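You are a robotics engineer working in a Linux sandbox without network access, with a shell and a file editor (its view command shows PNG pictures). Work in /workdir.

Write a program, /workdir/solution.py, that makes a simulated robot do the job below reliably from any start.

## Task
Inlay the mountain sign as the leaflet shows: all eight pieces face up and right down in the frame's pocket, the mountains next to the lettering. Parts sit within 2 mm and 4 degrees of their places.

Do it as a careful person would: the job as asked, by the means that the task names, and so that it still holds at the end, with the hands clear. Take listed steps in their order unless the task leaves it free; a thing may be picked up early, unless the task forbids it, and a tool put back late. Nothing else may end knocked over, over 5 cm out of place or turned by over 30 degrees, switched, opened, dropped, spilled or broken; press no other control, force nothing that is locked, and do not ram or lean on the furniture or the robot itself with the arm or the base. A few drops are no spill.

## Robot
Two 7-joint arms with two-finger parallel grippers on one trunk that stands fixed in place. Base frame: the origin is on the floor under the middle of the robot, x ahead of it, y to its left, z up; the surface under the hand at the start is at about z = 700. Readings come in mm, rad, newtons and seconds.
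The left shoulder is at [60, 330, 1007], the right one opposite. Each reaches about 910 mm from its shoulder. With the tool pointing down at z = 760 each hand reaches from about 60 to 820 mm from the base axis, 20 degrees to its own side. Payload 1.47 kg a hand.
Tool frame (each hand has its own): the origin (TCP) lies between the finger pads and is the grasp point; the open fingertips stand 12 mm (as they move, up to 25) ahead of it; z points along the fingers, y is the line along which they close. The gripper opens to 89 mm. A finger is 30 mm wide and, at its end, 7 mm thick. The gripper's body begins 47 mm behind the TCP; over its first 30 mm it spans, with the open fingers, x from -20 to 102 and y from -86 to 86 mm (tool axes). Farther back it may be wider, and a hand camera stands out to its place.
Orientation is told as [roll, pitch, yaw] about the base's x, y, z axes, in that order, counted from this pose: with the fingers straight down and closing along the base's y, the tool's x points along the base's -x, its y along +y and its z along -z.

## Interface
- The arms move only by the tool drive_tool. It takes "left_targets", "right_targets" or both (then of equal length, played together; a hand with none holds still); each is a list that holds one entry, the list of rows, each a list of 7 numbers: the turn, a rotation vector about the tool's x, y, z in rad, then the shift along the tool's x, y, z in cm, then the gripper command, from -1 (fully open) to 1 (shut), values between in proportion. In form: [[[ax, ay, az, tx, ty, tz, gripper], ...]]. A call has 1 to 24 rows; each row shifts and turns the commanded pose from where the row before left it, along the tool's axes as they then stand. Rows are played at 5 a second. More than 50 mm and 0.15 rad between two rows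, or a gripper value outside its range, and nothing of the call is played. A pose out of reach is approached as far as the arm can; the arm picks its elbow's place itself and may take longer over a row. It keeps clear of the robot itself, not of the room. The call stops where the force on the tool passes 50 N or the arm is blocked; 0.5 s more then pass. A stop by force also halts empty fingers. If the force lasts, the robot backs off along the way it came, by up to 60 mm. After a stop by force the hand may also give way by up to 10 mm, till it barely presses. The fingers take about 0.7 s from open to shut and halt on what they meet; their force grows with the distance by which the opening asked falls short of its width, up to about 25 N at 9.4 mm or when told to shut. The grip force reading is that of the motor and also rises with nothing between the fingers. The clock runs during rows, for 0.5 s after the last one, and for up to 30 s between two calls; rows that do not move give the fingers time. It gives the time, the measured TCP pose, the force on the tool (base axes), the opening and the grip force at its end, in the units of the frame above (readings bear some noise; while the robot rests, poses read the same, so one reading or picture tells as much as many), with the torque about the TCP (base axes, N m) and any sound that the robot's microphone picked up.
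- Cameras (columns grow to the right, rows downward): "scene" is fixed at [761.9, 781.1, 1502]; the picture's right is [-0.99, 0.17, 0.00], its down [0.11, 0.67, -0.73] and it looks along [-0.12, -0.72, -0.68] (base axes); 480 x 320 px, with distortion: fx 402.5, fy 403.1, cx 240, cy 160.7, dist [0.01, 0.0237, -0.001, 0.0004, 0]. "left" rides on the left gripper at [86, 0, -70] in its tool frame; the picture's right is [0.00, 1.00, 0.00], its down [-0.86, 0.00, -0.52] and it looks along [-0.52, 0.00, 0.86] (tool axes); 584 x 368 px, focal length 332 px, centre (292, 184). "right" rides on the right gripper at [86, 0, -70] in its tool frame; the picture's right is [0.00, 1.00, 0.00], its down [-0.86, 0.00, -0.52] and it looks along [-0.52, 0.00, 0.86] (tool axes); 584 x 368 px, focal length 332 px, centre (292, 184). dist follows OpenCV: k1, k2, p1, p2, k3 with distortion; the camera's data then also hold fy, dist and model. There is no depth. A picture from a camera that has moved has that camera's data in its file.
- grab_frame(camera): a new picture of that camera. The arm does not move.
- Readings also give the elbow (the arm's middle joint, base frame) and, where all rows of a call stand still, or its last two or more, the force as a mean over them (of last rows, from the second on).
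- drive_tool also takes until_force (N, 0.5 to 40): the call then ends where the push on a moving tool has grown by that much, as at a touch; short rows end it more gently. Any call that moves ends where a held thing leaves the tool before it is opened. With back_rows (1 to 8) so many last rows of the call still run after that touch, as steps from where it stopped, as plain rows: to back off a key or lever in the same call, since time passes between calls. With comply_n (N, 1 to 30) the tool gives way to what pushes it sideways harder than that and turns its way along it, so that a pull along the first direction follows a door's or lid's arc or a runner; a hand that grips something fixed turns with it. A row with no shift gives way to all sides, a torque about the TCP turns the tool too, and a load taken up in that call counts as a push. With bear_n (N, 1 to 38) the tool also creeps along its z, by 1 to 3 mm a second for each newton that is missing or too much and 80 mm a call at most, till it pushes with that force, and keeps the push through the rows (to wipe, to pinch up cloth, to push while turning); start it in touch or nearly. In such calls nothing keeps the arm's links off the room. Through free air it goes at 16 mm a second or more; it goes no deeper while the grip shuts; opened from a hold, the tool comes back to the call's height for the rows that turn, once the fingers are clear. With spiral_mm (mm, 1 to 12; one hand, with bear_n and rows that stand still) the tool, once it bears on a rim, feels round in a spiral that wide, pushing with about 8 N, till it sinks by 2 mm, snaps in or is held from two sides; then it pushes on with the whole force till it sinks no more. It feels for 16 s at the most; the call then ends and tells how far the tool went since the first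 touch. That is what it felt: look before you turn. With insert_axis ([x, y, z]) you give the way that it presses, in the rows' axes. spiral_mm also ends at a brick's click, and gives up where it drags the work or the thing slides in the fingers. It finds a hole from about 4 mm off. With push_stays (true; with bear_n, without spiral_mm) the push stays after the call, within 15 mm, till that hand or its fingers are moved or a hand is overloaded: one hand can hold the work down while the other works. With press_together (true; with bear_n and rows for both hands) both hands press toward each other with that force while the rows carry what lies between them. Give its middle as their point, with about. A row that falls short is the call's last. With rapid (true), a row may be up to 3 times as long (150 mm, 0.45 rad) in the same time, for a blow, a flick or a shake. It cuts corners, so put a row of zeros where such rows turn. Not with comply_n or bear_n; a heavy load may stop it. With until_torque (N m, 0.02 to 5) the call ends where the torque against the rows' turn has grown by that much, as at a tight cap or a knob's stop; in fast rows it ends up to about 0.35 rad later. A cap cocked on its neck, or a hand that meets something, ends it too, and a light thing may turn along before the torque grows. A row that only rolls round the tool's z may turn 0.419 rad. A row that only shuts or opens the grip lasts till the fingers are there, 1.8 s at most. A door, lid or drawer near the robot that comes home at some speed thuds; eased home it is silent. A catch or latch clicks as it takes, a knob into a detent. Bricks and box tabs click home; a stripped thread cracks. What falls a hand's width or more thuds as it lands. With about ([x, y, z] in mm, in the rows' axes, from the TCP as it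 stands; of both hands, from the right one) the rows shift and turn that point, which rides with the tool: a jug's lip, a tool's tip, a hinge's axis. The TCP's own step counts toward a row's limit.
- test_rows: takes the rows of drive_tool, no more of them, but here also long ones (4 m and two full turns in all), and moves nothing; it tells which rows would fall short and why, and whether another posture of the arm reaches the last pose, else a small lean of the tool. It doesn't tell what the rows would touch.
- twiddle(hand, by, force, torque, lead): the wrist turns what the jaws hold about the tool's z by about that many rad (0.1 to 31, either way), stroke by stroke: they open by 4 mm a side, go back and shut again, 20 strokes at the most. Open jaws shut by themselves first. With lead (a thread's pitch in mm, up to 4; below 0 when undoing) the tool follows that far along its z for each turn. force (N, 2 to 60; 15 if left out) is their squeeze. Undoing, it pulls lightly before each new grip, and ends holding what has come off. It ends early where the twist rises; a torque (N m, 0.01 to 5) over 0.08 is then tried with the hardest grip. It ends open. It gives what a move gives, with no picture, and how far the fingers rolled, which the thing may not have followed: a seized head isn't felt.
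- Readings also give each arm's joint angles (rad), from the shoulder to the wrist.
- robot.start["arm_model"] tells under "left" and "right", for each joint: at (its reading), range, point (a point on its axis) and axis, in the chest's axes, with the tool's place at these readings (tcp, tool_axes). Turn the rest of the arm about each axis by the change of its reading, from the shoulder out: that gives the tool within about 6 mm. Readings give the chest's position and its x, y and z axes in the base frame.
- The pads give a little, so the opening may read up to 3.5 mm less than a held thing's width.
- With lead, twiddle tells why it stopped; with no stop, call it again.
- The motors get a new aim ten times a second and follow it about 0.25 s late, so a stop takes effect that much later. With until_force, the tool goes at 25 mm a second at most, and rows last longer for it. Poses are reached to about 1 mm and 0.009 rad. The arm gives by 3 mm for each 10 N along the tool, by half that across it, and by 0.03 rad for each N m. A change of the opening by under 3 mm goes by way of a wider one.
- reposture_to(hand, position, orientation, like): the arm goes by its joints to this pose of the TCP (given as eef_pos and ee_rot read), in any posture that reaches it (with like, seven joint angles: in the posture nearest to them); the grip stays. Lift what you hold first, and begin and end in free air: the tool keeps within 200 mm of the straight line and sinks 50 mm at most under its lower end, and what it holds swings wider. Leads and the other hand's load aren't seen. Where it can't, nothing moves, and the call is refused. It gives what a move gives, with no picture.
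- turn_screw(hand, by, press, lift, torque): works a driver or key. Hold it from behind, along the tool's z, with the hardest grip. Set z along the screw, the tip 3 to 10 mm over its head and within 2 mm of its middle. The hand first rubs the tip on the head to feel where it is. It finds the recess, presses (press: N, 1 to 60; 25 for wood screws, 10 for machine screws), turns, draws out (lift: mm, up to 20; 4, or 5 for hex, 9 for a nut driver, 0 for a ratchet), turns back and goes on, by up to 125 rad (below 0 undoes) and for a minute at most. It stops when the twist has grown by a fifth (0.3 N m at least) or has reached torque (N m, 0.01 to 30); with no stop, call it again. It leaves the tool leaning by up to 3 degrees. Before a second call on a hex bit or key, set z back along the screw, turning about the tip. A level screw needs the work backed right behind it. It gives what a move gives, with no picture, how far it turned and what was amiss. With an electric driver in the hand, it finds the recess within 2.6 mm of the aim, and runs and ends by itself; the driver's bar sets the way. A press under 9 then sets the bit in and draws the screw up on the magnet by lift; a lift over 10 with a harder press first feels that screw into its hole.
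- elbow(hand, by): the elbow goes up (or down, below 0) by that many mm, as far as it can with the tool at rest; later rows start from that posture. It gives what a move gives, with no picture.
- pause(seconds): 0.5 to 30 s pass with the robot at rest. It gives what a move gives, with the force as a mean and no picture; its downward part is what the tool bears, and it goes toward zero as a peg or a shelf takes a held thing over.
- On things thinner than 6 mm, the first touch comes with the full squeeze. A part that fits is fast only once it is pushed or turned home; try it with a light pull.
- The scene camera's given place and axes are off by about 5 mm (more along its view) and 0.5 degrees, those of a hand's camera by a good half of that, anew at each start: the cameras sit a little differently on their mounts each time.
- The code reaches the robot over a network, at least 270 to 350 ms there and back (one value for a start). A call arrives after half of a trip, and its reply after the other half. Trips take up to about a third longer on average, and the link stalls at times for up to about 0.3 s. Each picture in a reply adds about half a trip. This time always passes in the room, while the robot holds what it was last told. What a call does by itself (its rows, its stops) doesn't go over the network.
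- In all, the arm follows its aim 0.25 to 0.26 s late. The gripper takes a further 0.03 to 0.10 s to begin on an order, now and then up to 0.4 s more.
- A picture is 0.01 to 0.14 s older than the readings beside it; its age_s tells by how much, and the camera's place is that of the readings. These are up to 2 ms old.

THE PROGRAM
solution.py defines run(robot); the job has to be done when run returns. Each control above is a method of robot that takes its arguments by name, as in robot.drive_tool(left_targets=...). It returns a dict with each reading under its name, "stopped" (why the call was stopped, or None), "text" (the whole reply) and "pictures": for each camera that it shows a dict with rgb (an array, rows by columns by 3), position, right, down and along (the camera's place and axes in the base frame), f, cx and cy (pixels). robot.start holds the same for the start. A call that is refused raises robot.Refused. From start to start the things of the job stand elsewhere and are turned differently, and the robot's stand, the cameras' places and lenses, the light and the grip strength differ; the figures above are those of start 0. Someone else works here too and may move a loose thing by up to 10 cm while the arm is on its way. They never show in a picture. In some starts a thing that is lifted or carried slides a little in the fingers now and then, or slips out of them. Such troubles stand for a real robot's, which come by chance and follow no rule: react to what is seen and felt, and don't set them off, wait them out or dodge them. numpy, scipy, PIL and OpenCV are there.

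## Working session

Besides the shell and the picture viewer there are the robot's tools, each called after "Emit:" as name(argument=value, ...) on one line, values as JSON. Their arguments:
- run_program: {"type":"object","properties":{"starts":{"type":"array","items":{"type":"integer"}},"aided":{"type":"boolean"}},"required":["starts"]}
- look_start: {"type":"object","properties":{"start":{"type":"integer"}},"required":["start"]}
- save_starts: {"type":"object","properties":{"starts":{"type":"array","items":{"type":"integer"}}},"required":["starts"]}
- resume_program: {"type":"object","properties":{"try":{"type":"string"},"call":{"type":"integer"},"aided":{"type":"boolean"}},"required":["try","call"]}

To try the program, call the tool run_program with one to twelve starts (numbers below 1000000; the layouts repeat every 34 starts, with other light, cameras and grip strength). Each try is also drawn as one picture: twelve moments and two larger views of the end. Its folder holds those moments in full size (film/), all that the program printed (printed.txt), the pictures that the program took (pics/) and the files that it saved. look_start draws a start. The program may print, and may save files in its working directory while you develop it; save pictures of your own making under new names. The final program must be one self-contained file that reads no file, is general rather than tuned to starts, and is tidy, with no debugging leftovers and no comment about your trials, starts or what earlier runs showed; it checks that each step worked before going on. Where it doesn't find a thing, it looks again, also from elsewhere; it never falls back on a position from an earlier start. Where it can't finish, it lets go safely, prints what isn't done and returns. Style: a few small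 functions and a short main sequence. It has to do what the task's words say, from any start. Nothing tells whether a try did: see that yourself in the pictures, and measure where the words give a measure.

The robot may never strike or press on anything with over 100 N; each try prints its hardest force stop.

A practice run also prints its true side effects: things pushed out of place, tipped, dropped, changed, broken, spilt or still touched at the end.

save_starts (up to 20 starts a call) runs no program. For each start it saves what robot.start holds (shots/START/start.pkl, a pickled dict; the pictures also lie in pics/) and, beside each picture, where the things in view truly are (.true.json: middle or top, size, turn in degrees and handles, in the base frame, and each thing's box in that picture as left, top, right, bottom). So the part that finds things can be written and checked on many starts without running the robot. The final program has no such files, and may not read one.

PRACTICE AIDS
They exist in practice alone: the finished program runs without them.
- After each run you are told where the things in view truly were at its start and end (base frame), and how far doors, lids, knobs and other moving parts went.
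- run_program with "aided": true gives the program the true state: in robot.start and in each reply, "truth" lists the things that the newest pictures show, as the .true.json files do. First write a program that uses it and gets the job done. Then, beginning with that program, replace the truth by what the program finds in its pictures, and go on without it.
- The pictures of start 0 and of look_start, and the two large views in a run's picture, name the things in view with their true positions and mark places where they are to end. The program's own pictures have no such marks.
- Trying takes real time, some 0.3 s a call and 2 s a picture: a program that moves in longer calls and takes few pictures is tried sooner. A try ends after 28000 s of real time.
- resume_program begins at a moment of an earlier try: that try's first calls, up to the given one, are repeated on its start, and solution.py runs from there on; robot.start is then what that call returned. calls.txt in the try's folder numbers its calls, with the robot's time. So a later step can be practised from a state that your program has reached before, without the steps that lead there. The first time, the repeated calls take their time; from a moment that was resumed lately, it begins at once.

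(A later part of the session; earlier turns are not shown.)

Emit:
run_program(starts=[17])

```text
start 17: the program ran to its end; ended at 43 s after 26 calls; force stops 0; side effects: none; picture: runs/007_start17/film.png
truly, at the start (base frame, mm): maple sign frame middle [647.0, -112.0, 710.0], turned -133.0 degrees; brown mountain piece middle [560.0, -246.0, 712.0], turned -108.0 degrees; blue sky piece middle [455.0, -144.0, 709.0], turned -110.0 degrees; red mountain piece middle [631.0, 91.0, 712.0], turned -145.0 degrees; blue sky piece middle [717.0, 187.0, 709.0], turned -114.0 degrees; brown mountain piece middle [477.0, -29.0, 712.0], turned -121.0 degrees; blue sky piece middle [763.0, 18.0, 709.0], turned -132.0 degrees; red mountain piece middle [851.0, -50.0, 712.0], turned -146.0 degrees; blue sky piece middle [562.0, 0.0, 709.0], turned -146.0 degrees; cast cap lifter middle [816.0, 147.0, 711.0], turned -121.0 degrees
truly, at the end (base frame, mm): maple sign frame middle [647.0, -112.0, 710.0], turned -133.0 degrees; brown mountain piece middle [560.0, -246.0, 712.0], turned -108.0 degrees; blue sky piece middle [455.0, -144.0, 709.0], turned -110.0 degrees; red mountain piece middle [631.0, 91.0, 712.0], turned -145.0 degrees; blue sky piece middle [717.0, 187.0, 709.0], turned -114.0 degrees; brown mountain piece middle [477.0, -29.0, 712.0], turned -121.0 degrees; blue sky piece middle [763.0, 18.0, 709.0], turned -132.0 degrees; red mountain piece middle [851.0, -50.0, 712.0], turned -146.0 degrees; blue sky piece middle [562.0, 0.0, 709.0], turned -146.0 degrees; cast cap lifter middle [816.0, 147.0, 711.0], turned -121.0 degrees; cast cap lifter middle [907.0, 210.0, 711.0], turned -133.0 degrees
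[0 0s] frame [0.96 0.40 0.00 0.00 0.00 0.00]
[2 6s]   at left <299.8 346.5 1040.0 az 30.1 z -0.00,-0.00> stretch 325 roll 2.69/2.67 [-0.03 -0.84 -0.02 2.50 -0.02 1.48 -2.67] elbow [-123.50 324.10 1239.70]
[4 8s]   test text: every row is in reach
[5 11s]   at right <308.9 -203.2 1055.5 az -0.1 z 0.10,-0.00> stretch 340 roll -2.63/-2.11 [1.36 -0.95 -0.52 2.42 -0.50 1.55 -2.11] elbow [42.10 -546.00 1215.20]
[12 21s]   at right <520.3 73.5 1054.7 az -14.9 z 0.09,-0.03> stretch 599 roll -2.12/-2.38 [1.33 0.61 -0.93 1.18 0.41 1.50 -2.38] elbow [148.00 -153.30 1230.70]
[19 35s]   at right <643.4 -105.3 889.4 az -29.9 z -0.25,0.15> stretch 613 roll -2.38/-2.60 [0.66 0.93 -0.72 1.03 0.73 1.62 -2.60] elbow [283.30 -202.30 1153.30]
[25 42s]   at right <648.2 -103.8 851.6 az -119.7 z 0.10,0.17> stretch 523 roll -0.84/-1.29 [1.10 0.87 -1.05 1.61 1.02 1.09 -1.29] elbow [207.20 -138.10 1176.50]
[26 42s] calibrated right 0.85 <-2.1 1.8 2.4 yaw -0.1 tilt 0.3,-0.0> <645.7 -112.4 701.0 yaw -133.1 tilt 0.0,-0.0>
[26 42s] found blue sky piece 4 0.93 <563.3 -8.3 700.9 yaw -145.6 tilt -0.0,-0.0>
[26 42s] found blue sky piece 3 0.90 <767.7 16.8 699.9 yaw -132.1 tilt -0.0,-0.0>
[26 42s] found blue sky piece 2 0.89 <721.3 182.7 700.4 yaw -114.2 tilt -0.0,-0.0>
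[26 42s] found red mountain piece 2 0.88 <627.9 97.3 699.7 yaw -145.6 tilt -0.0,0.0>
[26 42s] found blue sky piece 1 0.86 <464.2 -144.5 699.8 yaw -109.8 tilt -0.0,0.0>
[26 42s] found brown mountain piece 1 0.85 <550.0 -247.9 699.7 yaw -107.0 tilt -0.0,0.0>
[26 42s] found brown mountain piece 3 0.80 <472.1 -27.2 699.7 yaw -119.6 tilt -0.0,0.0>
[26 42s] brown mountain piece 1 0 [] 0.05
[26 42s]    fetch None 3.83
[26 42s] red mountain piece 2 0 [] 0.10
[26 42s]    fetch None 3.20
[26 42s] brown mountain piece 3 13 [[right 1.56 46.70 <-1.2 0.0 44.1 az 90.0 z 0.00,0.00>]] 0.21
[26 42s] MISSING red mountain piece 4
[26 42s] blue sky piece 1 0 [] 0.11
[26 42s]    fetch None 4.66
[26 42s] blue sky piece 2 0 [] 0.05
[26 42s]    fetch None 1.46
[26 42s] blue sky piece 3 0 [] 0.05
[26 42s]    fetch None 0.77
[26 42s] blue sky piece 4 0 [] 0.21
[26 42s]    fetch None 5.18
```

```bash
cd /workdir; ls; wc -l src/* dev/*; cat src/a_model.py src/b_vision.py
```

```text
dev
pics
runs
shots
solution.py
src
start0
     154 src/a_model.py
     295 src/b_vision.py
     155 src/c_arm.py
     254 src/d_plan.py
     123 src/e_job.py
   11496 dev/a.png
   12433 dev/b.png
      35 dev/col.py
      11 dev/draw.py
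    5643 dev/leaf.png
      21 dev/lib0.py
      46 dev/logpatch.py
   11476 dev/m_left_0.png
   11466 dev/m_left_1.png
    7625 dev/m_left_2.png
    9012 dev/m_right_0.png
    9306 dev/m_right_1.png
    6003 dev/m_right_2.png
    7058 dev/m_scene_0.png
    7052 dev/m_scene_1.png
    5027 dev/m_scene_2.png
      13 dev/main_survey.py
      89 dev/meas.py
      13 dev/mont.py
      10 dev/t2.py
      21 dev/t_vis.py
       9 dev/tab.py
      13 dev/truth.py
  104859 total
"""Inlay the mountain sign: four mountains, then four sky pieces, left to right.

Lengths are in mm, angles in rad, poses are 4 x 4 matrices. A thing's own axes are those
of the finished sign: x along the lettering, y toward the sky, z up from its underside.
"""
import itertools

import cv2
import numpy as np
from scipy.ndimage import map_coordinates
from scipy.spatial import cKDTree
from scipy.spatial.transform import Rotation

TABLE = 700.0
RIM, FLOOR = 21.0, 13.0             # heights of the frame's face and of its pocket's floor
POCKET = (-80.3, -43.3, 80.3, 62.3)
RIDGE = (32, 74, 46, 66, 30)        # the skyline over the pocket's lower edge, strip by strip
STRIP, PICTURE, KERF = 40.0, 105.0, 0.15


class Trouble(Exception):
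    """A step did not work out."""


# ---------------------------------------------------------------- poses and shapes

def shift(x=0.0, y=0.0, z=0.0):
    pose = np.eye(4)
    pose[:3, 3] = x, y, z
    return pose


def turn(x=0.0, y=0.0, z=0.0):
    pose = np.eye(4)
    pose[:3, :3] = cv2.Rodrigues(np.array([x, y, z], float))[0]
    return pose


def twist(six):
    return shift(*six[:3]) @ turn(*six[3:])


def inverse(pose):
    return np.linalg.inv(pose)


def apply(pose, points):
    return points @ pose[:3, :3].T + pose[:3, 3]


def rotvec(pose):
    return Rotation.from_matrix(pose[:3, :3]).as_rotvec()


def unit(v):
    return v / (np.linalg.norm(v, axis=-1, keepdims=True) + 1e-12)


def heading(pose):
    return np.arctan2(pose[1, 0], pose[0, 0])


def slant(pose):
    """Angle between a thing's z axis and the vertical."""
    return np.arccos(np.clip(pose[2, 2], -1, 1))


def apart(a, b):
    """Distance and angle between two poses."""
    between = inverse(a) @ b
    return np.linalg.norm(between[:3, 3]), np.linalg.norm(rotvec(between))


def rectangle(x0, y0, x1, y1):
    return np.array([(x0, y0), (x1, y0), (x1, y1), (x0, y1)], float)


def at_height(outline, z):
    return np.c_[outline, np.full(len(outline), z)]


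def sides(outline):
    """Start, end and outward normal of each side of a counter-clockwise outline."""
    ends = np.roll(outline, -1, axis=0)
    return list(zip(outline, ends, unit((ends - outline)[:, ::-1] * [1, -1])))


def inset(outline, by):
    normals = np.array([n for _, _, n in sides(outline)])
    before = np.roll(normals, 1, axis=0)
    return outline - by * (normals + before) / (1 + (normals * before).sum(1))[:, None]


class Thing:
    """An upright prism of one colour, with the pose at which it was last seen."""

    def __init__(self, name, colour, outline, height, rounding=0.0):
        self.name, self.colour, self.outline, self.height = name, colour, outline, height
        self.rounding = rounding
        self.corners = np.r_[at_height(outline, 0), at_height(outline, height)]
        self.pose = None
        self.edges = []                     # start, end and the normals of the two faces
        core, up = sides(inset(outline, rounding)), np.array([0, 0, 1.0])
        for (a, b, n), (_, _, before) in zip(core, core[-1:] + core[:-1]):
            low, high = at_height([a, b], rounding), at_height([a, b], height - rounding)
            n, before = np.r_[n, 0], np.r_[before, 0]
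            self.edges += [(*high, up, n), (*low, -up, n), (low[0], high[0], before, n)]
        self.creases = [] if rounding else self.edges
        self.peak = None                    # the corner under a snow cap
        xs, ys = (np.arange(lo + 2, hi, 4.0) for lo, hi in zip(outline.min(0), outline.max(0)))
        grid = np.array([p for p in itertools.product(xs, ys)
                         if all((p - a) @ n < 0 for a, _, n in sides(outline))])
        rim = np.concatenate([np.linspace(a, b, int(np.linalg.norm(b - a) / 3))
                              for a, b, _ in sides(outline)])
        self.face = at_height(grid, height)
        self.skin = np.concatenate([self.face] + [at_height(rim, z)
                                                  for z in np.arange(height, 0, -7)])

    def snowy(self, points):
        if self.peak is None:
            return np.zeros(len(points), bool)
        return (np.linalg.norm(points - self.peak, axis=1) < 20) & (points[:, 2] > self.height - 1)


class Frame(Thing):
    def __init__(self):
        super().__init__("frame", "maple", rectangle(-98, -80, 98, 80), RIM, rounding=1.5)
        up = np.array([0, 0, 1.0])
        self.creases = [(*at_height([a, b], RIM), up, -np.r_[n, 0])
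                        for a, b, n in sides(rectangle(*POCKET))]
        sunken = ((self.skin[:, :2] > POCKET[:2]) & (self.skin[:, :2] < POCKET[2:])).all(axis=1)
        self.skin[sunken, 2] = FLOOR


class Piece(Thing):
    def __init__(self, strip, sky):
        left, right = RIDGE[strip:strip + 2]
        if sky:
            shape = [(0, left), (STRIP, right), (STRIP, PICTURE), (0, PICTURE)]
        else:
            shape = [(0, 0), (STRIP, 0), (STRIP, right), (0, left)]
        shape = inset(np.array(shape, float), KERF) + [strip * STRIP - 80, -43]
        moments = cv2.moments(shape.astype(np.float32))
        middle = np.array([moments["m10"], moments["m01"]]) / moments["m00"]
        colour = "blue" if sky else ("brown", "red")[strip % 2]
        name = f"{colour} {'sky' if sky else 'mountain'} piece {strip + 1}"
        super().__init__(name, colour, shape - middle, 18.0 if sky else 24.0)
        self.strip, self.sky = strip, sky
        self.slot = shift(*middle, FLOOR)   # its place in the frame
        if not sky:
            self.peak = np.r_[max(self.outline, key=lambda p: p[1]), self.height]
        self.inlaid = False


# ---------------------------------------------------------------- seeing

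def camera_pose(picture):
    pose = shift(*picture["position"])
    axes = np.array([picture["right"], picture["down"], picture["along"]]).T
    pose[:3, :3] = Rotation.from_matrix(axes).as_matrix()
    return pose


def table_white(rgb):
    """The colour of the bright, neutral part of a picture."""
    top = rgb.max(2).astype(float)
    neutral = top - rgb.min(2) < 0.2 * top
    return np.median(rgb[neutral & (top >= np.percentile(top[neutral], 60))], axis=0)


def colour_masks(rgb, white):
    r, g, b = np.moveaxis((cv2.GaussianBlur(rgb, (0, 0), 0.7) + 3) / white, 2, 0)
    warm, yellow, bright = np.log(r / g), np.log(g / b), np.maximum(r, b)
    masks = {
        "blue": ((warm + yellow < -0.36) & (bright > 0.2)) | ((yellow > 0.65) & (warm < 0.4)),
        "red": warm > 0.56,
        "brown": (warm - 0.6 * yellow > 0.09) & (warm > 0.16) & (warm < 0.56) & (bright < 0.9),
        "maple": (warm + yellow > 0.15) & (yellow > 0.06) & (yellow < 0.45)
                 & (warm - 0.6 * yellow < 0.09) & (bright > 0.4),
    }
    return {name: mask.astype(np.float32) for name, mask in masks.items()}


def sample(image, pixels):
    return map_coordinates(image, [pixels[..., 1], pixels[..., 0]], order=1, mode="nearest")


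class View:
    """A picture from a hand camera, with the pose that the hand had."""

    def __init__(self, arm, picture):
        self.arm = arm
        self.rgb = picture["rgb"].astype(np.float32)
        self.hand = camera_pose(picture) @ inverse(arm.given_mount)
        self.focal = picture["f"]
        self.centre = np.array([picture["cx"], picture["cy"]]) - 0.5
        self.size = np.array(self.rgb.shape[1::-1])
        self.masks = colour_masks(self.rgb, arm.white)

    @property
    def camera(self):
        return self.hand @ self.arm.mount

    def pixels(self, seen):
        """Pixels of points given in the camera's axes."""
        return seen[:, :2] / np.maximum(seen[:, 2:], 5) * self.focal + self.centre

    def project(self, pose, points):
        return self.pixels(apply(inverse(self.camera) @ pose, points))

    def rays(self, pixels):
        return np.c_[(pixels - self.centre) / self.focal, np.ones(len(pixels))]

    def point_at(self, pixel, z):
        """Where a pixel's ray comes down to a height, or None."""
        camera = self.camera
        ray = camera[:3, :3] @ self.rays(np.array([pixel]))[0]
        return camera[:3, 3] + ray * (z - camera[2, 3]) / ray[2] if ray[2] < -0.2 else None

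    def contains(self, pixels, margin=0):
        return ((pixels >= margin) & (pixels <= self.size - 1 - margin)).all(axis=-1)


def edge_points(thing, pose, view, creases):
    """Points on a thing's visible edges, their directions and the normals away from its colour."""
    eye = (inverse(pose) @ view.camera)[:3, 3]
    found = []
    for edges, is_crease in ((thing.edges, False), (thing.creases if creases else [], True)):
        for a, b, one, other in edges:
            sight = unit(eye - (a + b) / 2)
            facing = np.array([one @ sight, other @ sight])
            if facing.max() < 0.05:
                continue
            if is_crease and not thing.rounding and facing.min() < 0.12:
                continue
            if not is_crease and facing.min() > 0:
                continue
            along = unit(b - a)
            out = unit(np.cross(along, sight))
            out *= np.sign(out @ (one + other if facing.min() <= 0 else other))
            length = np.linalg.norm(np.diff(view.project(pose, np.array([a, b])), axis=0))
            steps = np.linspace(0, 1, int(np.clip(length / 8, 2, 24)) + 2)[1:-1, None]
            points = a + steps * (b - a) + (0 if is_crease else thing.rounding) * out
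            found += [(p, along, out) for p in points[~thing.snowy(points)]]
    return np.moveaxis(np.array(found).reshape(-1, 3, 3), 1, 0)


def match_edges(thing, pose, view, reach):
    """Look across each edge for its place in the picture: by colour if far, by contrast if near.

    Returns the matched points, their pixels and normals, and how many points were looked for.
    """
    near = reach < 4
    points, along, out = edge_points(thing, pose, view, near)
    pixels = view.project(pose, points)
    tangent = unit(view.project(pose, points + along) - pixels)
    normal = tangent[:, ::-1] * [1, -1]
    normal *= np.sign(((view.project(pose, points + out) - pixels) * normal).sum(1))[:, None]
    offsets = np.arange(-reach - 3, reach + 3.1, 0.5)
    grid = (pixels[:, None, None] + offsets[:, None, None] * normal[:, None, None]
            + np.arange(-3, 4, 1.5)[:, None] * tangent[:, None, None])
    own = sample(view.masks[thing.colour], grid).mean(2)
    inside, outside, offsets = own[:, 1:-11], own[:, 11:-1], offsets[6:-6]
    if near:
        rgb = np.stack([sample(view.rgb[..., c], grid).mean(2) for c in range(3)], axis=-1)
        strength = np.linalg.norm(rgb[:, 7:-5] - rgb[:, 5:-7], axis=-1) / 5
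    else:
        strength = own[:, 3:-9] - own[:, 9:-3] + inside - outside
    index = np.arange(len(points))
    best = (strength * (1 - 0.3 * (offsets / reach) ** 2)).argmax(1).clip(1, len(offsets) - 2)
    low, peak, high = (strength[index, best + k] for k in (-1, 0, 1))
    fine = (0.5 * (low - high) / np.minimum(low - 2 * peak + high, -1e-6)).clip(-1, 1)
    good = (peak > 1) & (inside[index, best] > 0.5) & view.contains(pixels, 5)
    matched = pixels + normal * (offsets[best] + 0.5 * fine)[:, None]
    return points[good], matched[good], normal[good], len(points)


def solve(residuals, spread, scale):
    """Robust Gauss-Newton steps from zero, held back by the spread expected of each unknown."""
    x, stiffness = np.zeros(len(spread)), np.diag(1 / np.square(spread))
    for softness in (4, 2, 1, 1):
        now = residuals(x)
        slope = np.array([residuals(x + 1e-4 * e) - now for e in np.eye(len(x))]).T / 1e-4
        weight = 1 / (1 + (now / (scale * softness)) ** 2) ** 2 / (4 * scale) ** 2
        x -= np.linalg.solve((slope.T * weight) @ slope + stiffness,
                             (slope.T * weight) @ now + stiffness @ x)
    return x


FLAT = np.array([30, 30, 1e-3, 1e-5, 1e-5, 0.5])       # spreads: may only slide and turn
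LEVEL = np.array([30, 30, 2, 1e-5, 1e-5, 0.5])         # may also lie higher or lower
FREE = np.array([30, 30, 20, 0.4, 0.4, 0.5])


def fit(thing, pose, views, spread=FLAT, reaches=(12, 6, 3, 2), mount=False):
    """Fit a thing's edges to the views, with the camera's mount too if asked.

    Returns the pose and the share of the edge points that lie on an edge in the pictures.
    """
    if mount:
        spread = np.r_[spread, 4, 4, 4, 0.01, 0.01, 0.01]
    for reach in reaches:
        matches = [match_edges(thing, pose, view, reach) for view in views]
        to_camera = [inverse(view.camera) @ pose for view in views]

        def residuals(x):
            moved, remount = twist(x[:6]), inverse(twist(x[6:])) if mount else np.eye(4)
            return np.concatenate([
                ((view.pixels(apply(remount @ seen @ moved, points)) - pixels) * normal).sum(1)
                for view, seen, (points, pixels, normal, _) in zip(views, to_camera, matches)])

        x = solve(residuals, spread, reach / 4)
        pose = pose @ twist(x[:6])
        if mount:
            views[0].arm.mount = views[0].arm.mount @ twist(x[6:])
    return pose, (np.abs(residuals(x)) < 0.8).sum() / max(1, sum(m[3] for m in matches))


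def stencil(thing, pose, view):
    """Weights that add up a colour mask to 1 where the thing lies so, and their corner pixel."""
    hull = cv2.convexHull(view.project(pose, thing.corners).astype(np.float32))[:, 0]
    border = max(2, int(0.1 * np.sqrt(cv2.contourArea(hull))))
    corner = np.floor(hull.min(0)).astype(int) - border
    body = np.zeros((np.ceil(hull.max(0)).astype(int) - corner + border + 1)[::-1], np.uint8)
    cv2.fillConvexPoly(body, np.round((hull - corner) * 8).astype(np.int32), 1, shift=3)
    ring = cv2.dilate(body, np.ones((2 * border + 1,) * 2, np.uint8)) - body
    if isinstance(thing, Frame):
        pocket = view.project(pose, at_height(rectangle(*POCKET), RIM))
        cv2.fillConvexPoly(body, np.round(pocket - corner).astype(np.int32), 0)
    elif thing.peak is not None:
        snow = view.project(pose, np.r_[thing.face[thing.snowy(thing.face)], [thing.peak]])
        cv2.fillConvexPoly(body, cv2.convexHull(np.round(snow - corner).astype(np.int32)), 0)
    return (body / body.sum() - ring / ring.sum()).astype(np.float32), corner


def window(image, corner, size):
    """A part of an image, filled up with zeros beyond its borders."""
    move = np.array([[1, 0, -corner[0]], [0, 1, -corner[1]]], float)
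    return cv2.warpAffine(image, move, tuple(int(n) for n in size), flags=cv2.INTER_NEAREST)


def likeness(thing, pose, view):
    """How well the patch of the thing's colour has its outline: 1 at best."""
    middle = apply(inverse(view.camera) @ pose, np.zeros((1, 3)))
    if middle[0, 2] < 60 or not view.contains(view.pixels(middle))[0]:
        return 0.0
    weights, corner = stencil(thing, pose, view)
    return float((window(view.masks[thing.colour], corner, weights.shape[::-1]) * weights).sum())


def candidates(thing, view, z=TABLE):
    """Rough poses of a thing lying flat, the best few for each patch of its colour."""
    mask = view.masks[thing.colour]
    patches = cv2.morphologyEx(mask, cv2.MORPH_OPEN, np.ones((5, 5), np.uint8)).astype(np.uint8)
    _, _, stats, middles = cv2.connectedComponentsWithStats(patches)
    for (x, y, w, h, area), middle in zip(stats[1:], middles[1:]):
        spot = view.point_at(middle, z + thing.height / 2)
        if spot is None or np.hypot(*spot[:2]) > 1100:
            continue
        place = shift(spot[0], spot[1], z)
        expected = (stencil(thing, place, view)[0] > 0).sum()
        if not 0.4 * expected < area < 5 * expected:
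            continue
        found = []
        for yaw in np.radians(np.arange(0, 360, 10)):
            weights, corner = stencil(thing, place @ turn(z=yaw), view)
            slack = np.array([w, h]) // 2
            scores = cv2.matchTemplate(window(mask, corner - slack, weights.shape[::-1] + 2 * slack),
                                       weights, cv2.TM_CCORR)
            _, score, _, where = cv2.minMaxLoc(scores)
            spot = view.point_at(middle + where - slack, z + thing.height / 2)
            if spot is not None and score > 0.45:
                found.append((score, shift(spot[0], spot[1], z) @ turn(z=yaw)))
        kept = []
        for _, pose in sorted(found, key=lambda f: -f[0]):
            if len(kept) < 3 and all(apart(pose, k)[0] > 20 or apart(pose, k)[1] > 0.5 for k in kept):
                kept.append(pose)
        yield from kept


def painted(thing, pose, view):
    """Whether the frame's lettering or a mountain's snow shows where it belongs."""
    if isinstance(thing, Frame):
        strip = np.mgrid[-67:-55:1.0, -70:70:1.0][::-1].reshape(2, -1).T
        grey = sample(view.rgb[..., 1], view.project(pose, at_height(strip, RIM))).reshape(12, -1)
        return np.median(np.abs(grey[:, 4:] - grey[:, :-4]).mean(0)) > 0.06 * grey.mean()
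    if thing.peak is None:
        return True
    grey = sample(view.rgb[..., 1], view.project(pose, thing.face))
    snow = np.linalg.norm(thing.face - thing.peak, axis=1) < 13
    own = sample(view.masks[thing.colour], view.project(pose, thing.face[snow]))
    return own.mean() < 0.5 and np.median(grey[snow]) > 1.6 * np.median(grey[~snow])


def quality(thing, pose, views, support):
    """How sure a fit is, from 0 to 1."""
    if not any(painted(thing, pose, view) for view in views):
        return 0.0
    return (support + np.mean([likeness(thing, pose, view) for view in views])) / 2


def sightings(thing, views, spread=LEVEL):
    """Fitted poses at which the views may show a thing, each with its quality, the best first."""
    found = []
    for view in views:
        for pose in candidates(thing, view):
            if any(apart(pose, p)[0] < 8 and apart(pose, p)[1] < 0.2 for _, p in found):
                continue
            pose, _ = fit(thing, pose, [view], reaches=(12, 6))
            shown = sorted(views, key=lambda v: -likeness(thing, pose, v))[:3]
            pose, support = fit(thing, pose, shown, spread, reaches=(6, 3, 2))
            found.append((quality(thing, pose, shown, support), pose))
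    return sorted(found, key=lambda f: -f[0])


def stereo(first, others):
    """Points on whatever has texture, in the first camera's axes, from a sweep over depths."""
    def blur(image):
        return cv2.blur(image, (7, 7))

    lens = np.array([[first.focal, 0, first.centre[0]], [0, first.focal, first.centre[1]], [0, 0, 1]])
    grey, *greys = (cv2.GaussianBlur(v.rgb.mean(2), (0, 0), 0.8) - 100 for v in [first, *others])
    mean = blur(grey)
    contrast = np.sqrt(np.maximum(blur(grey * grey) - mean ** 2, 1))
    nearness = np.linspace(1 / 900, 1 / 130, 130)
    scores = np.ones((len(nearness), *grey.shape), np.float32)
    for view, image in zip(others, greys):
        between = inverse(view.camera) @ first.camera
        for k, near in enumerate(nearness):
            warp = lens @ (between[:3, :3] + np.outer(between[:3, 3], [0, 0, near])) @ inverse(lens)
            seen = cv2.warpPerspective(image, warp, grey.shape[::-1],
                                       flags=cv2.INTER_LINEAR | cv2.WARP_INVERSE_MAP)
            level = blur(seen)
            spread = np.sqrt(np.maximum(blur(seen * seen) - level ** 2, 1))
            agreement = (2 * (blur(seen * grey) - level * mean)
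                         / (spread ** 2 + contrast ** 2 + 0.3 * (level - mean) ** 2))
            scores[k] = np.minimum(scores[k], agreement)
    edge = np.hypot(cv2.Sobel(grey, -1, 1, 0), cv2.Sobel(grey, -1, 0, 1)) / 8
    rows, columns = np.nonzero((scores.max(0) > 0.85) & (contrast > 4) & (edge > 0.2 * contrast))
    scores, index = scores[:, rows, columns], np.arange(len(rows))
    best = scores.argmax(0).clip(1, len(nearness) - 2)
    low, peak, high = (scores[best + k, index] for k in (-1, 0, 1))
    rival = np.where(np.abs(np.arange(len(nearness))[:, None] - best) > 3, scores, -1).max(0)
    fine = (0.5 * (low - high) / np.minimum(low - 2 * peak + high, -1e-6)).clip(-1, 1)
    depth = 1 / (nearness[best] + fine * (nearness[1] - nearness[0]))
    points = (first.rays(np.c_[columns, rows]) * depth[:, None])[peak - rival > 0.1]
    return points[cKDTree(points).query_ball_point(points, 10, return_length=True) >= 10]
```

```bash
cd /workdir; cat src/c_arm.py src/d_plan.py
```

```text
# ---------------------------------------------------------------- the arms

UPPER_ARM, FOREARM, FOREARM_KINK, WRIST_OFFSET, TOOL_LENGTH = 297.7, 351.2, 0.222, 76.0, 246.6
EASY_STRETCH, FULL_STRETCH, ROLL_LIMIT = 630.0, 642.0, 2.75
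OPEN, SHUT = 89.0, 0.0
HIGH = 1030.0                       # the hands pass over everything at this height


def tool(azimuth, lean=0.0):
    """Fingers down, the camera looking along the azimuth, the tips swung that way by lean."""
    return turn(z=azimuth) @ turn(y=-lean) @ np.diag([-1.0, 1, -1, 1])


def fingertip(gap):
    """How far the fingertips stand ahead of the TCP: they move on arcs."""
    return np.sqrt(55 ** 2 - (gap / 2 - 9) ** 2) - 29.3


def hand_boxes(gap):
    """Boxes round the half of the hand with y > 0, as lower and upper corners in tool axes."""
    tip, inner = fingertip(gap), gap / 2
    return np.array([[(-15, inner, tip - 17), (15, inner + 7.5, tip)],
                     [(-16, inner, tip - 45), (16, inner + 14, tip - 17)],
                     [(-20, 0, tip - 110), (20, inner + 38, tip - 45)],
                     [(-38, 0, -150), (38, 55, -77)],
                     [(20, 0, -115), (103, 20, -47)],
                     [(-48, 0, -290), (48, 48, -150)]])


def box_distance(boxes, points):
    beyond = np.maximum(boxes[:, None, 0] - points, points - boxes[:, None, 1])
    return (np.linalg.norm(np.maximum(beyond, 0), axis=2) + np.minimum(beyond.max(2), 0)).min(0)


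def glide(start, end, laps=0, step=40.0):
    """Poses on a straight line, eased in and out, with so many extra turns about the tool."""
    axis = np.cross(start[:3, 2], end[:3, 2])
    swing = unit(axis) * np.arctan2(np.linalg.norm(axis), start[:3, 2] @ end[:3, 2])
    spin = heading(inverse(turn(*swing) @ start) @ end) + 2 * np.pi * laps
    way = end[:3, 3] - start[:3, 3]
    rows = max(np.linalg.norm(way) / step, np.hypot(spin, np.linalg.norm(swing)) / 0.14)
    shares = np.ones(max(1, int(np.ceil(rows))))
    shares = np.r_[0.5, shares, 0.5] if rows > 1 else shares
    poses = []
    for share in np.cumsum(shares) / shares.sum():
        pose = turn(*swing * share) @ start @ turn(z=spin * share)
        pose[:3, 3] = start[:3, 3] + way * share
        poses.append(pose)
    return poses


class Arm:
    def __init__(self, robot, side):
        self.robot, self.side = robot, side
        self.reading = robot.start
        self.gap = OPEN                     # the opening last asked for
        self.shoulder = (np.array(robot.start["chest position"])
                         + robot.start["arm_model"][side]["point"][0])
        picture = robot.start["pictures"][side]
        self.white = table_white(picture["rgb"])
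        self.given_mount = inverse(self.pose) @ camera_pose(picture)
        self.mount = self.given_mount       # refined by calibrate()
        self.calibrated = False

    def read(self, name):
        return self.reading[f"{self.side}_{name}"]

    @property
    def pose(self):
        pose = shift(*self.read("eef_pos"))
        pose[:3, :3] = Rotation.from_euler("xyz", self.read("ee_rot")).as_matrix()
        return pose @ tool(0)

    @property
    def roll(self):
        """The last joint's angle about the tool's z."""
        return self.read("joint angles")[6] * (1 if self.side == "right" else -1)

    def posture(self, pose):
        """Stretch from shoulder to wrist, last joint's angle, wrist and forearm, elbow up."""
        x, _, z, tcp = pose[:3].T
        flange = tcp - TOOL_LENGTH * z
        forearm = unit(flange - self.shoulder)
        for _ in range(3):
            outward = unit(forearm - (forearm @ z) * z)
            wrist = flange - WRIST_OFFSET * outward
            stretch = np.linalg.norm(wrist - self.shoulder)
            line = (wrist - self.shoulder) / stretch
            cosine = (stretch ** 2 + FOREARM ** 2 - UPPER_ARM ** 2) / (2 * stretch * FOREARM)
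            bend = np.arccos(min(cosine, 1)) + FOREARM_KINK
            forearm = line * np.cos(bend) - unit([0, 0, 1] - line * line[2]) * np.sin(bend)
        return stretch, np.arctan2(-outward @ pose[:3, 1], outward @ x), wrist, forearm

    def reaches(self, pose, limit=EASY_STRETCH):
        stretch, roll, _, forearm = self.posture(pose)
        return 220 < stretch < limit and abs(roll) < ROLL_LIMIT and forearm @ pose[:3, 2] < 0.985

    def line(self, start, roll, end, step=40.0):
        """A glide that turns the way the last joint allows, and that joint's angle at its end."""
        rolls = np.unwrap([roll] + [self.posture(p)[1] for p in [start] + glide(start, end)])
        final = self.posture(end)[1]
        return glide(start, end, round((final - rolls[-1]) / (2 * np.pi)), step), final

    def rows(self, poses):
        grip = 1 - 2 * self.gap / OPEN
        steps = [inverse(a) @ b for a, b in zip([self.pose] + poses, poses)]
        return [[*map(float, rotvec(s)), *map(float, s[:3, 3] / 10), float(grip)] for s in steps]

    def can_follow(self, legs):
        """Ask the robot whether it gets through these paths, one after the other."""
        each = 24 // len(legs)
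        poses = [leg[k] for leg in legs
                 for k in np.unique(np.linspace(-1, len(leg) - 1, each + 1)[1:].clip(0).astype(int))]
        reply = self.robot.test_rows(**{f"{self.side}_targets": [self.rows(poses)]})
        return "short" not in reply["text"]

    def drive(self, poses, rest=0, **options):
        """Go through the poses. Returns why the robot stopped early, or None."""
        rows = self.rows(poses + poses[-1:] * rest)
        for first in range(0, len(rows), 24):
            targets = {f"{self.side}_targets": [rows[first:first + 24]]}
            self.reading = self.robot.drive_tool(**targets, **options)
            if self.reading["stopped"]:
                break
        return self.reading["stopped"]

    def follow(self, poses):
        """Go through free air."""
        stopped = self.drive(poses, rest=2)
        if stopped or apart(self.pose, poses[-1])[0] > 10 or apart(self.pose, poses[-1])[1] > 0.08:
            raise Trouble(stopped or f"the {self.side} arm fell short")

    def move(self, pose, step=15.0):
        self.follow(glide(self.pose, pose, step=step))

    def feel(self, pose, force, step=4.0):
        """Go slowly toward a pose and stop at a touch. Returns whether something stopped it."""
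        return bool(self.drive(glide(self.pose, pose, step=step), until_force=force))

    def settle(self, pose, tolerance=0.35):
        """Take up the play in the joints with small steps."""
        for _ in range(8):
            miss = inverse(self.pose) @ pose
            if max(np.abs(miss[:3, 3]) * [1, 1, 0.7]) < tolerance and apart(self.pose, pose)[1] < 0.009:
                break
            self.drive([self.pose @ twist(0.7 * np.r_[miss[:3, 3], rotvec(miss)])])

    def grip(self, gap):
        self.gap = gap
        self.drive([self.pose], rest=2)

    def look(self):
        return View(self, self.robot.grab_frame(camera=self.side)["pictures"][self.side])


# ---------------------------------------------------------------- planning

PINCH, DEEP = 4.5, 12.0             # how far below a piece's face the fingertips grip
WIDTH = STRIP - 2 * KERF


class Bench:
    """What is known of the work place, and which arm is at work."""

    def __init__(self, robot):
        self.arms = [Arm(robot, "left"), Arm(robot, "right")]
        self.frame = Frame()
        self.pieces = [Piece(strip, sky) for sky in (False, True) for strip in range(4)]
        self.scans = {}                     # stereo points by the view they were taken from
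        self.ground = []                    # places where things were seen to lie on the table
        self.active = None
        self.refresh()

    def refresh(self, without=None):
        """Gather the points that the hand has to keep clear of, each with a margin."""
        for piece in self.pieces:
            if piece.inlaid:
                piece.pose = self.frame.pose @ piece.slot
        things = [t for t in [self.frame, *self.pieces] if t.pose is not None and t is not without]
        known = np.concatenate([np.zeros((0, 3))] + [apply(t.pose, t.skin) for t in things])
        other = np.concatenate([np.zeros((0, 3))] + list(self.scans.values()))
        self.points = np.r_[known, other]
        self.margins = np.r_[np.zeros(len(known)), np.clip((other[:, 2] - TABLE) / 8, 2, 8)]
        self.tree = cKDTree(self.points)

    def clearance(self, arm, pose, gap, load=None, above=0.0):
        """Free distance round the hand, its forearm and its load (corners in tool axes)."""
        boxes = hand_boxes(gap)
        if load is not None:
            load = np.c_[load[:, 0], np.abs(load[:, 1]), load[:, 2]]
            boxes = np.r_[boxes, [[load.min(0) * [1, 0, 1], load.max(0)]]]
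        _, _, wrist, forearm = arm.posture(pose)
        links = wrist - np.outer([0, 70, 140, 210], forearm)
        free = min(60.0, self.tree.query(links)[0].min() - 68)
        local = apply(inverse(pose), self.points)
        local[:, 1] = np.abs(local[:, 1])
        near = ((local > boxes[:, 0].min(0) - 30) & (local < boxes[:, 1].max(0) + 30)).all(axis=1)
        near &= self.points[:, 2] > above
        if near.any():
            free = min(free, (box_distance(boxes, local[near]) - self.margins[near]).min())
        up = pose[2, :3] * [1, 0, 1] - [0, abs(pose[2, 1]), 0]
        lowest = np.minimum(boxes[2:6, 0] * up, boxes[2:6, 1] * up).sum(1).min() + pose[2, 3]
        return min(free, lowest - TABLE - 5)


def raised(arm, pose, height):
    """The pose lifted to a height, and drawn toward the shoulder as far as the arm needs."""
    pose = shift(z=max(0, height - pose[2, 3])) @ pose
    inward = unit((arm.shoulder - pose[:3, 3]) * [1, 1, 0])
    for _ in range(40):
        if arm.posture(pose)[0] < FULL_STRETCH:
            break
        pose = shift(*inward * 8) @ pose
    return pose


def route(bench, arm, start, roll, end, gap, load=None):
    """The lowest clear way between two poses in free air, as a list of poses."""
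    wanted = min([20] + [bench.clearance(arm, p, gap, load) for p in (start, end)]) - 2
    ways = []
    lowest = max(start[2, 3], end[2, 3])
    for height in [0, *np.arange(lowest + 20, HIGH, 50), HIGH]:
        stops = [start, raised(arm, start, height), raised(arm, end, height), end]
        path, angle = [], roll
        for a, b in zip(stops, stops[1:]):
            if np.abs(a - b).max() > 1e-3:
                leg, angle = arm.line(a, angle, b, step=40.0 if load is None else 30.0)
                path += leg
        path = path or [end]
        free = min(bench.clearance(arm, p, gap, load) for p in path)
        if free >= wanted:
            return path
        ways.append((free, path))
    free, path = max(ways, key=lambda w: w[0])
    if free < min(wanted, 3):
        raise Trouble("no clear way")
    return path


def viewpoints(bench, arm, target, distance, roll=None, lean=0.0, lowest=TABLE + 60):
    """Hand poses with the camera aimed at a point, those near this roll and lean first."""
    roll, found = arm.roll if roll is None else roll, []
    for azimuth, extra in itertools.product(np.radians(np.arange(0, 360, 15)),
                                            (0, -0.2, 0.2, -0.4, 0.4)):
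        pose = tool(azimuth, lean + extra)
        pose = shift(*target - apply(pose @ arm.mount, np.array([0, 0, distance]))) @ pose
        if arm.reaches(pose, EASY_STRETCH - 15) and pose[2, 3] > lowest:
            found.append((abs(arm.posture(pose)[1] - roll) + 5 * abs(extra), pose))
    return (pose for _, pose in sorted(found, key=lambda f: f[0])
            if bench.clearance(arm, pose, OPEN) > 25)


def pad_points(width, azimuth, lean, depth):
    """Tool pose that puts the pads' lowest corner so deep under z = 0, and the pad under z = 0."""
    pad = np.mgrid[-15:15.1:1.0, 0:1, -30:0.1:0.5].reshape(3, -1).T + [0, 0, fingertip(width)]
    pose = tool(azimuth, lean)
    pad = apply(pose, pad)
    rise = -depth - pad[:, 2].min()
    return shift(z=rise) @ pose, pad[pad[:, 2] + rise < 0]


def pinch(piece, azimuth, lean):
    """Tool pose in a piece's axes for a grip on the top of its two parallel sides.

    The fingers then fit over the neighbours: they stay short of the piece's underside by more
    than the pocket is shallower than it, and beside a sky piece they stay behind the peaks.
    """
    pose, pad = pad_points(WIDTH, azimuth, lean, PINCH)
    ys = np.sort(piece.outline[:, 1])
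    if piece.sky:
        along = ys[1] + 4 - pad_points(WIDTH, azimuth, lean, DEEP)[1][:, 1].min()
    else:
        along = min(0, ys[2] - 14) - pad[:, 1].mean()
    across = (piece.outline[:, 0].min() + piece.outline[:, 0].max()) / 2
    return shift(across, along, piece.height) @ pose


def holds(piece):
    """Deep grips with one pad flat on a side: tool pose in the piece's axes, width and strain."""
    for a, b, normal in sides(piece.outline):
        depths = (a - piece.outline) @ normal
        width, along = depths.max(), unit(b - a)
        opposite = piece.outline[depths > width - 0.01] @ along
        low, high = max(a @ along, opposite.min()), min(b @ along, opposite.max())
        parallel = len(opposite) == 2
        if normal[0] < -0.99 or not (parallel or a @ along + 3 < low < b @ along - 3):
            continue
        spot = np.clip(0, low + 8, high - 8) if parallel else low
        middle = along * spot + normal * (a @ normal - width / 2)
        for flip, skew, lean in itertools.product((0, np.pi), (0, -0.15, 0.15),
                                                  np.radians(np.arange(-45, 46, 5))):
            azimuth = np.arctan2(along[1], along[0]) + flip + skew
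            pose, pad = pad_points(width, azimuth, lean, DEEP + 4 * abs(lean))
            strain = 2 * abs(lean) + 3 * abs(skew) + (0 if parallel else 0.6)
            yield shift(*middle - pad[:, :2].mean(0), piece.height) @ pose, width, strain


class Plan:
    """One pick and place: the tool's pose in the piece's axes, and where the piece is to go."""

    def __init__(self, arm, grasp, width, cost, limit, goal=None):
        self.arm, self.grasp, self.width, self.cost, self.limit = arm, grasp, width, cost, limit
        self.goal = goal                    # a pose on the table, or None for its slot
        self.gap = None


def hover(pose):
    """Where the hand waits before a grasp: back along the fingers, with the piece in view."""
    return pose @ shift(z=-60)


def overhead(arm, pose):
    """Where the hand carries a piece to or from this pose."""
    return raised(arm, pose, pose[2, 3] + 50)


def room_to_grasp(bench, plan, place):
    """The best opening of the fingers for a piece at a place, and the clearance with it."""
    pose, best = place @ plan.grasp, (-np.inf, None)
    if not (plan.arm.reaches(pose, plan.limit) and plan.arm.reaches(hover(pose), plan.limit)):
        return best
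    for spare in (9.0, 6.0, 3.5):
        gap = plan.width + 2 * spare
        free = min(bench.clearance(plan.arm, pose @ shift(z=-back), gap) for back in (0, 30, 60))
        best = max(best, (min(free, spare - 1), gap))
        if free > 5:
            break
    return best


def slot_plans(bench, piece):
    """Pinches with which an arm can put a piece into its slot, the most comfortable first."""
    plans = []
    for arm, azimuth, lean in itertools.product(bench.arms, (np.pi / 2, -np.pi / 2),
                                                np.radians(np.arange(-20, 21, 4))):
        grasp = pinch(piece, azimuth, lean)
        pose = bench.frame.pose @ piece.slot @ grasp
        if not (arm.reaches(pose, EASY_STRETCH + 5) and arm.reaches(shift(z=50) @ pose, FULL_STRETCH)):
            continue
        free = bench.clearance(arm, pose, WIDTH + 10, above=TABLE + 42)
        if free > 4:
            cost = (12 * lean ** 2 + 2 * abs(lean) + max(0, arm.posture(pose)[0] - 600) / 50
                    + max(0, 20 - free) / 10 + 0.4 * (arm is not bench.active)
                    + 0.3 * (not arm.calibrated))
            plans.append(Plan(arm, grasp, WIDTH, cost, EASY_STRETCH + 5))
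    return sorted(plans, key=lambda p: p.cost)


def direct_plans(bench, piece):
    """Ways to take a piece from where it lies straight into its slot."""
    plans, possible = [], slot_plans(bench, piece)
    for plan in possible:
        if plan.cost > possible[0].cost + 1.5:
            break
        free, plan.gap = room_to_grasp(bench, plan, piece.pose)
        if free >= 2:
            rolls = [plan.arm.posture(place @ plan.grasp)[1]
                     for place in (piece.pose, bench.frame.pose @ piece.slot)]
            extra = max(0, 5 - free) / 5 + 0.1 * abs(rolls[0] - rolls[1])
            plans.append((plan.cost + extra, plan))
    return [plan for _, plan in sorted(plans, key=lambda p: p[0])]


def free_spots(bench):
    """Points of the table among the places where things have lain, the roomiest first."""
    hull = cv2.convexHull(np.array(bench.ground, np.float32))
    (x0, y0), (x1, y1) = hull.min(0)[0], hull.max(0)[0]
    spots = np.array([p for p in itertools.product(np.arange(x0, x1, 12.0), np.arange(y0, y1, 12.0))
                      if cv2.pointPolygonTest(hull, tuple(map(float, p)), True) > -5])
    room = cKDTree(bench.points[:, :2]).query(spots)[0]
    chosen = []
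    for spot in spots[np.argsort(-room)][:(room > 30).sum()]:
        if all(np.linalg.norm(spot - other) > 30 for other in chosen):
            chosen.append(spot)
    return chosen[:12]


def resting_place(bench, piece, plan):
    """Where a piece held by this plan can be laid so that it can be inlaid from there."""
    onward, best = slot_plans(bench, piece)[:8], (np.inf, None)
    flat = cKDTree(bench.points[:, :2])
    for spot, extra in itertools.product(free_spots(bench), (0, -0.5, 0.5, -1, 1, -2, 2, np.pi)):
        place = shift(*spot, TABLE) @ turn(z=heading(bench.frame.pose) + extra)
        margin = flat.query(apply(place, piece.skin)[:, :2])[0].min()
        cost = 0.3 * abs(extra) + max(0, 25 - margin) / 15
        if margin < 8 or cost >= best[0] or room_to_grasp(bench, plan, place)[0] < 4:
            continue
        then = next((p for p in onward if room_to_grasp(bench, p, place)[0] >= 4), None)
        cost += then.cost - onward[0].cost if then else 5
        best = min(best, (cost, place), key=lambda b: b[0])
    return best[1]


def fetch_plans(bench, piece):
    """Ways to bring a piece from an awkward place to a better one on the table."""
    plans = []
    for arm, (grasp, width, strain) in itertools.product(bench.arms, list(holds(piece))):
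        plan = Plan(arm, grasp, width, strain, FULL_STRETCH)
        free, plan.gap = room_to_grasp(bench, plan, piece.pose)
        if free > 0:
            plan.cost += (max(0, 6 - free) / 2 + 0.3 * (arm is not bench.active)
                          + max(0, arm.posture(piece.pose @ grasp)[0] - 615) / 30)
            plans.append(plan)
    for plan in sorted(plans, key=lambda p: p.cost)[:15]:
        plan.goal = resting_place(bench, piece, plan)
        if plan.goal is not None:
            yield plan
```

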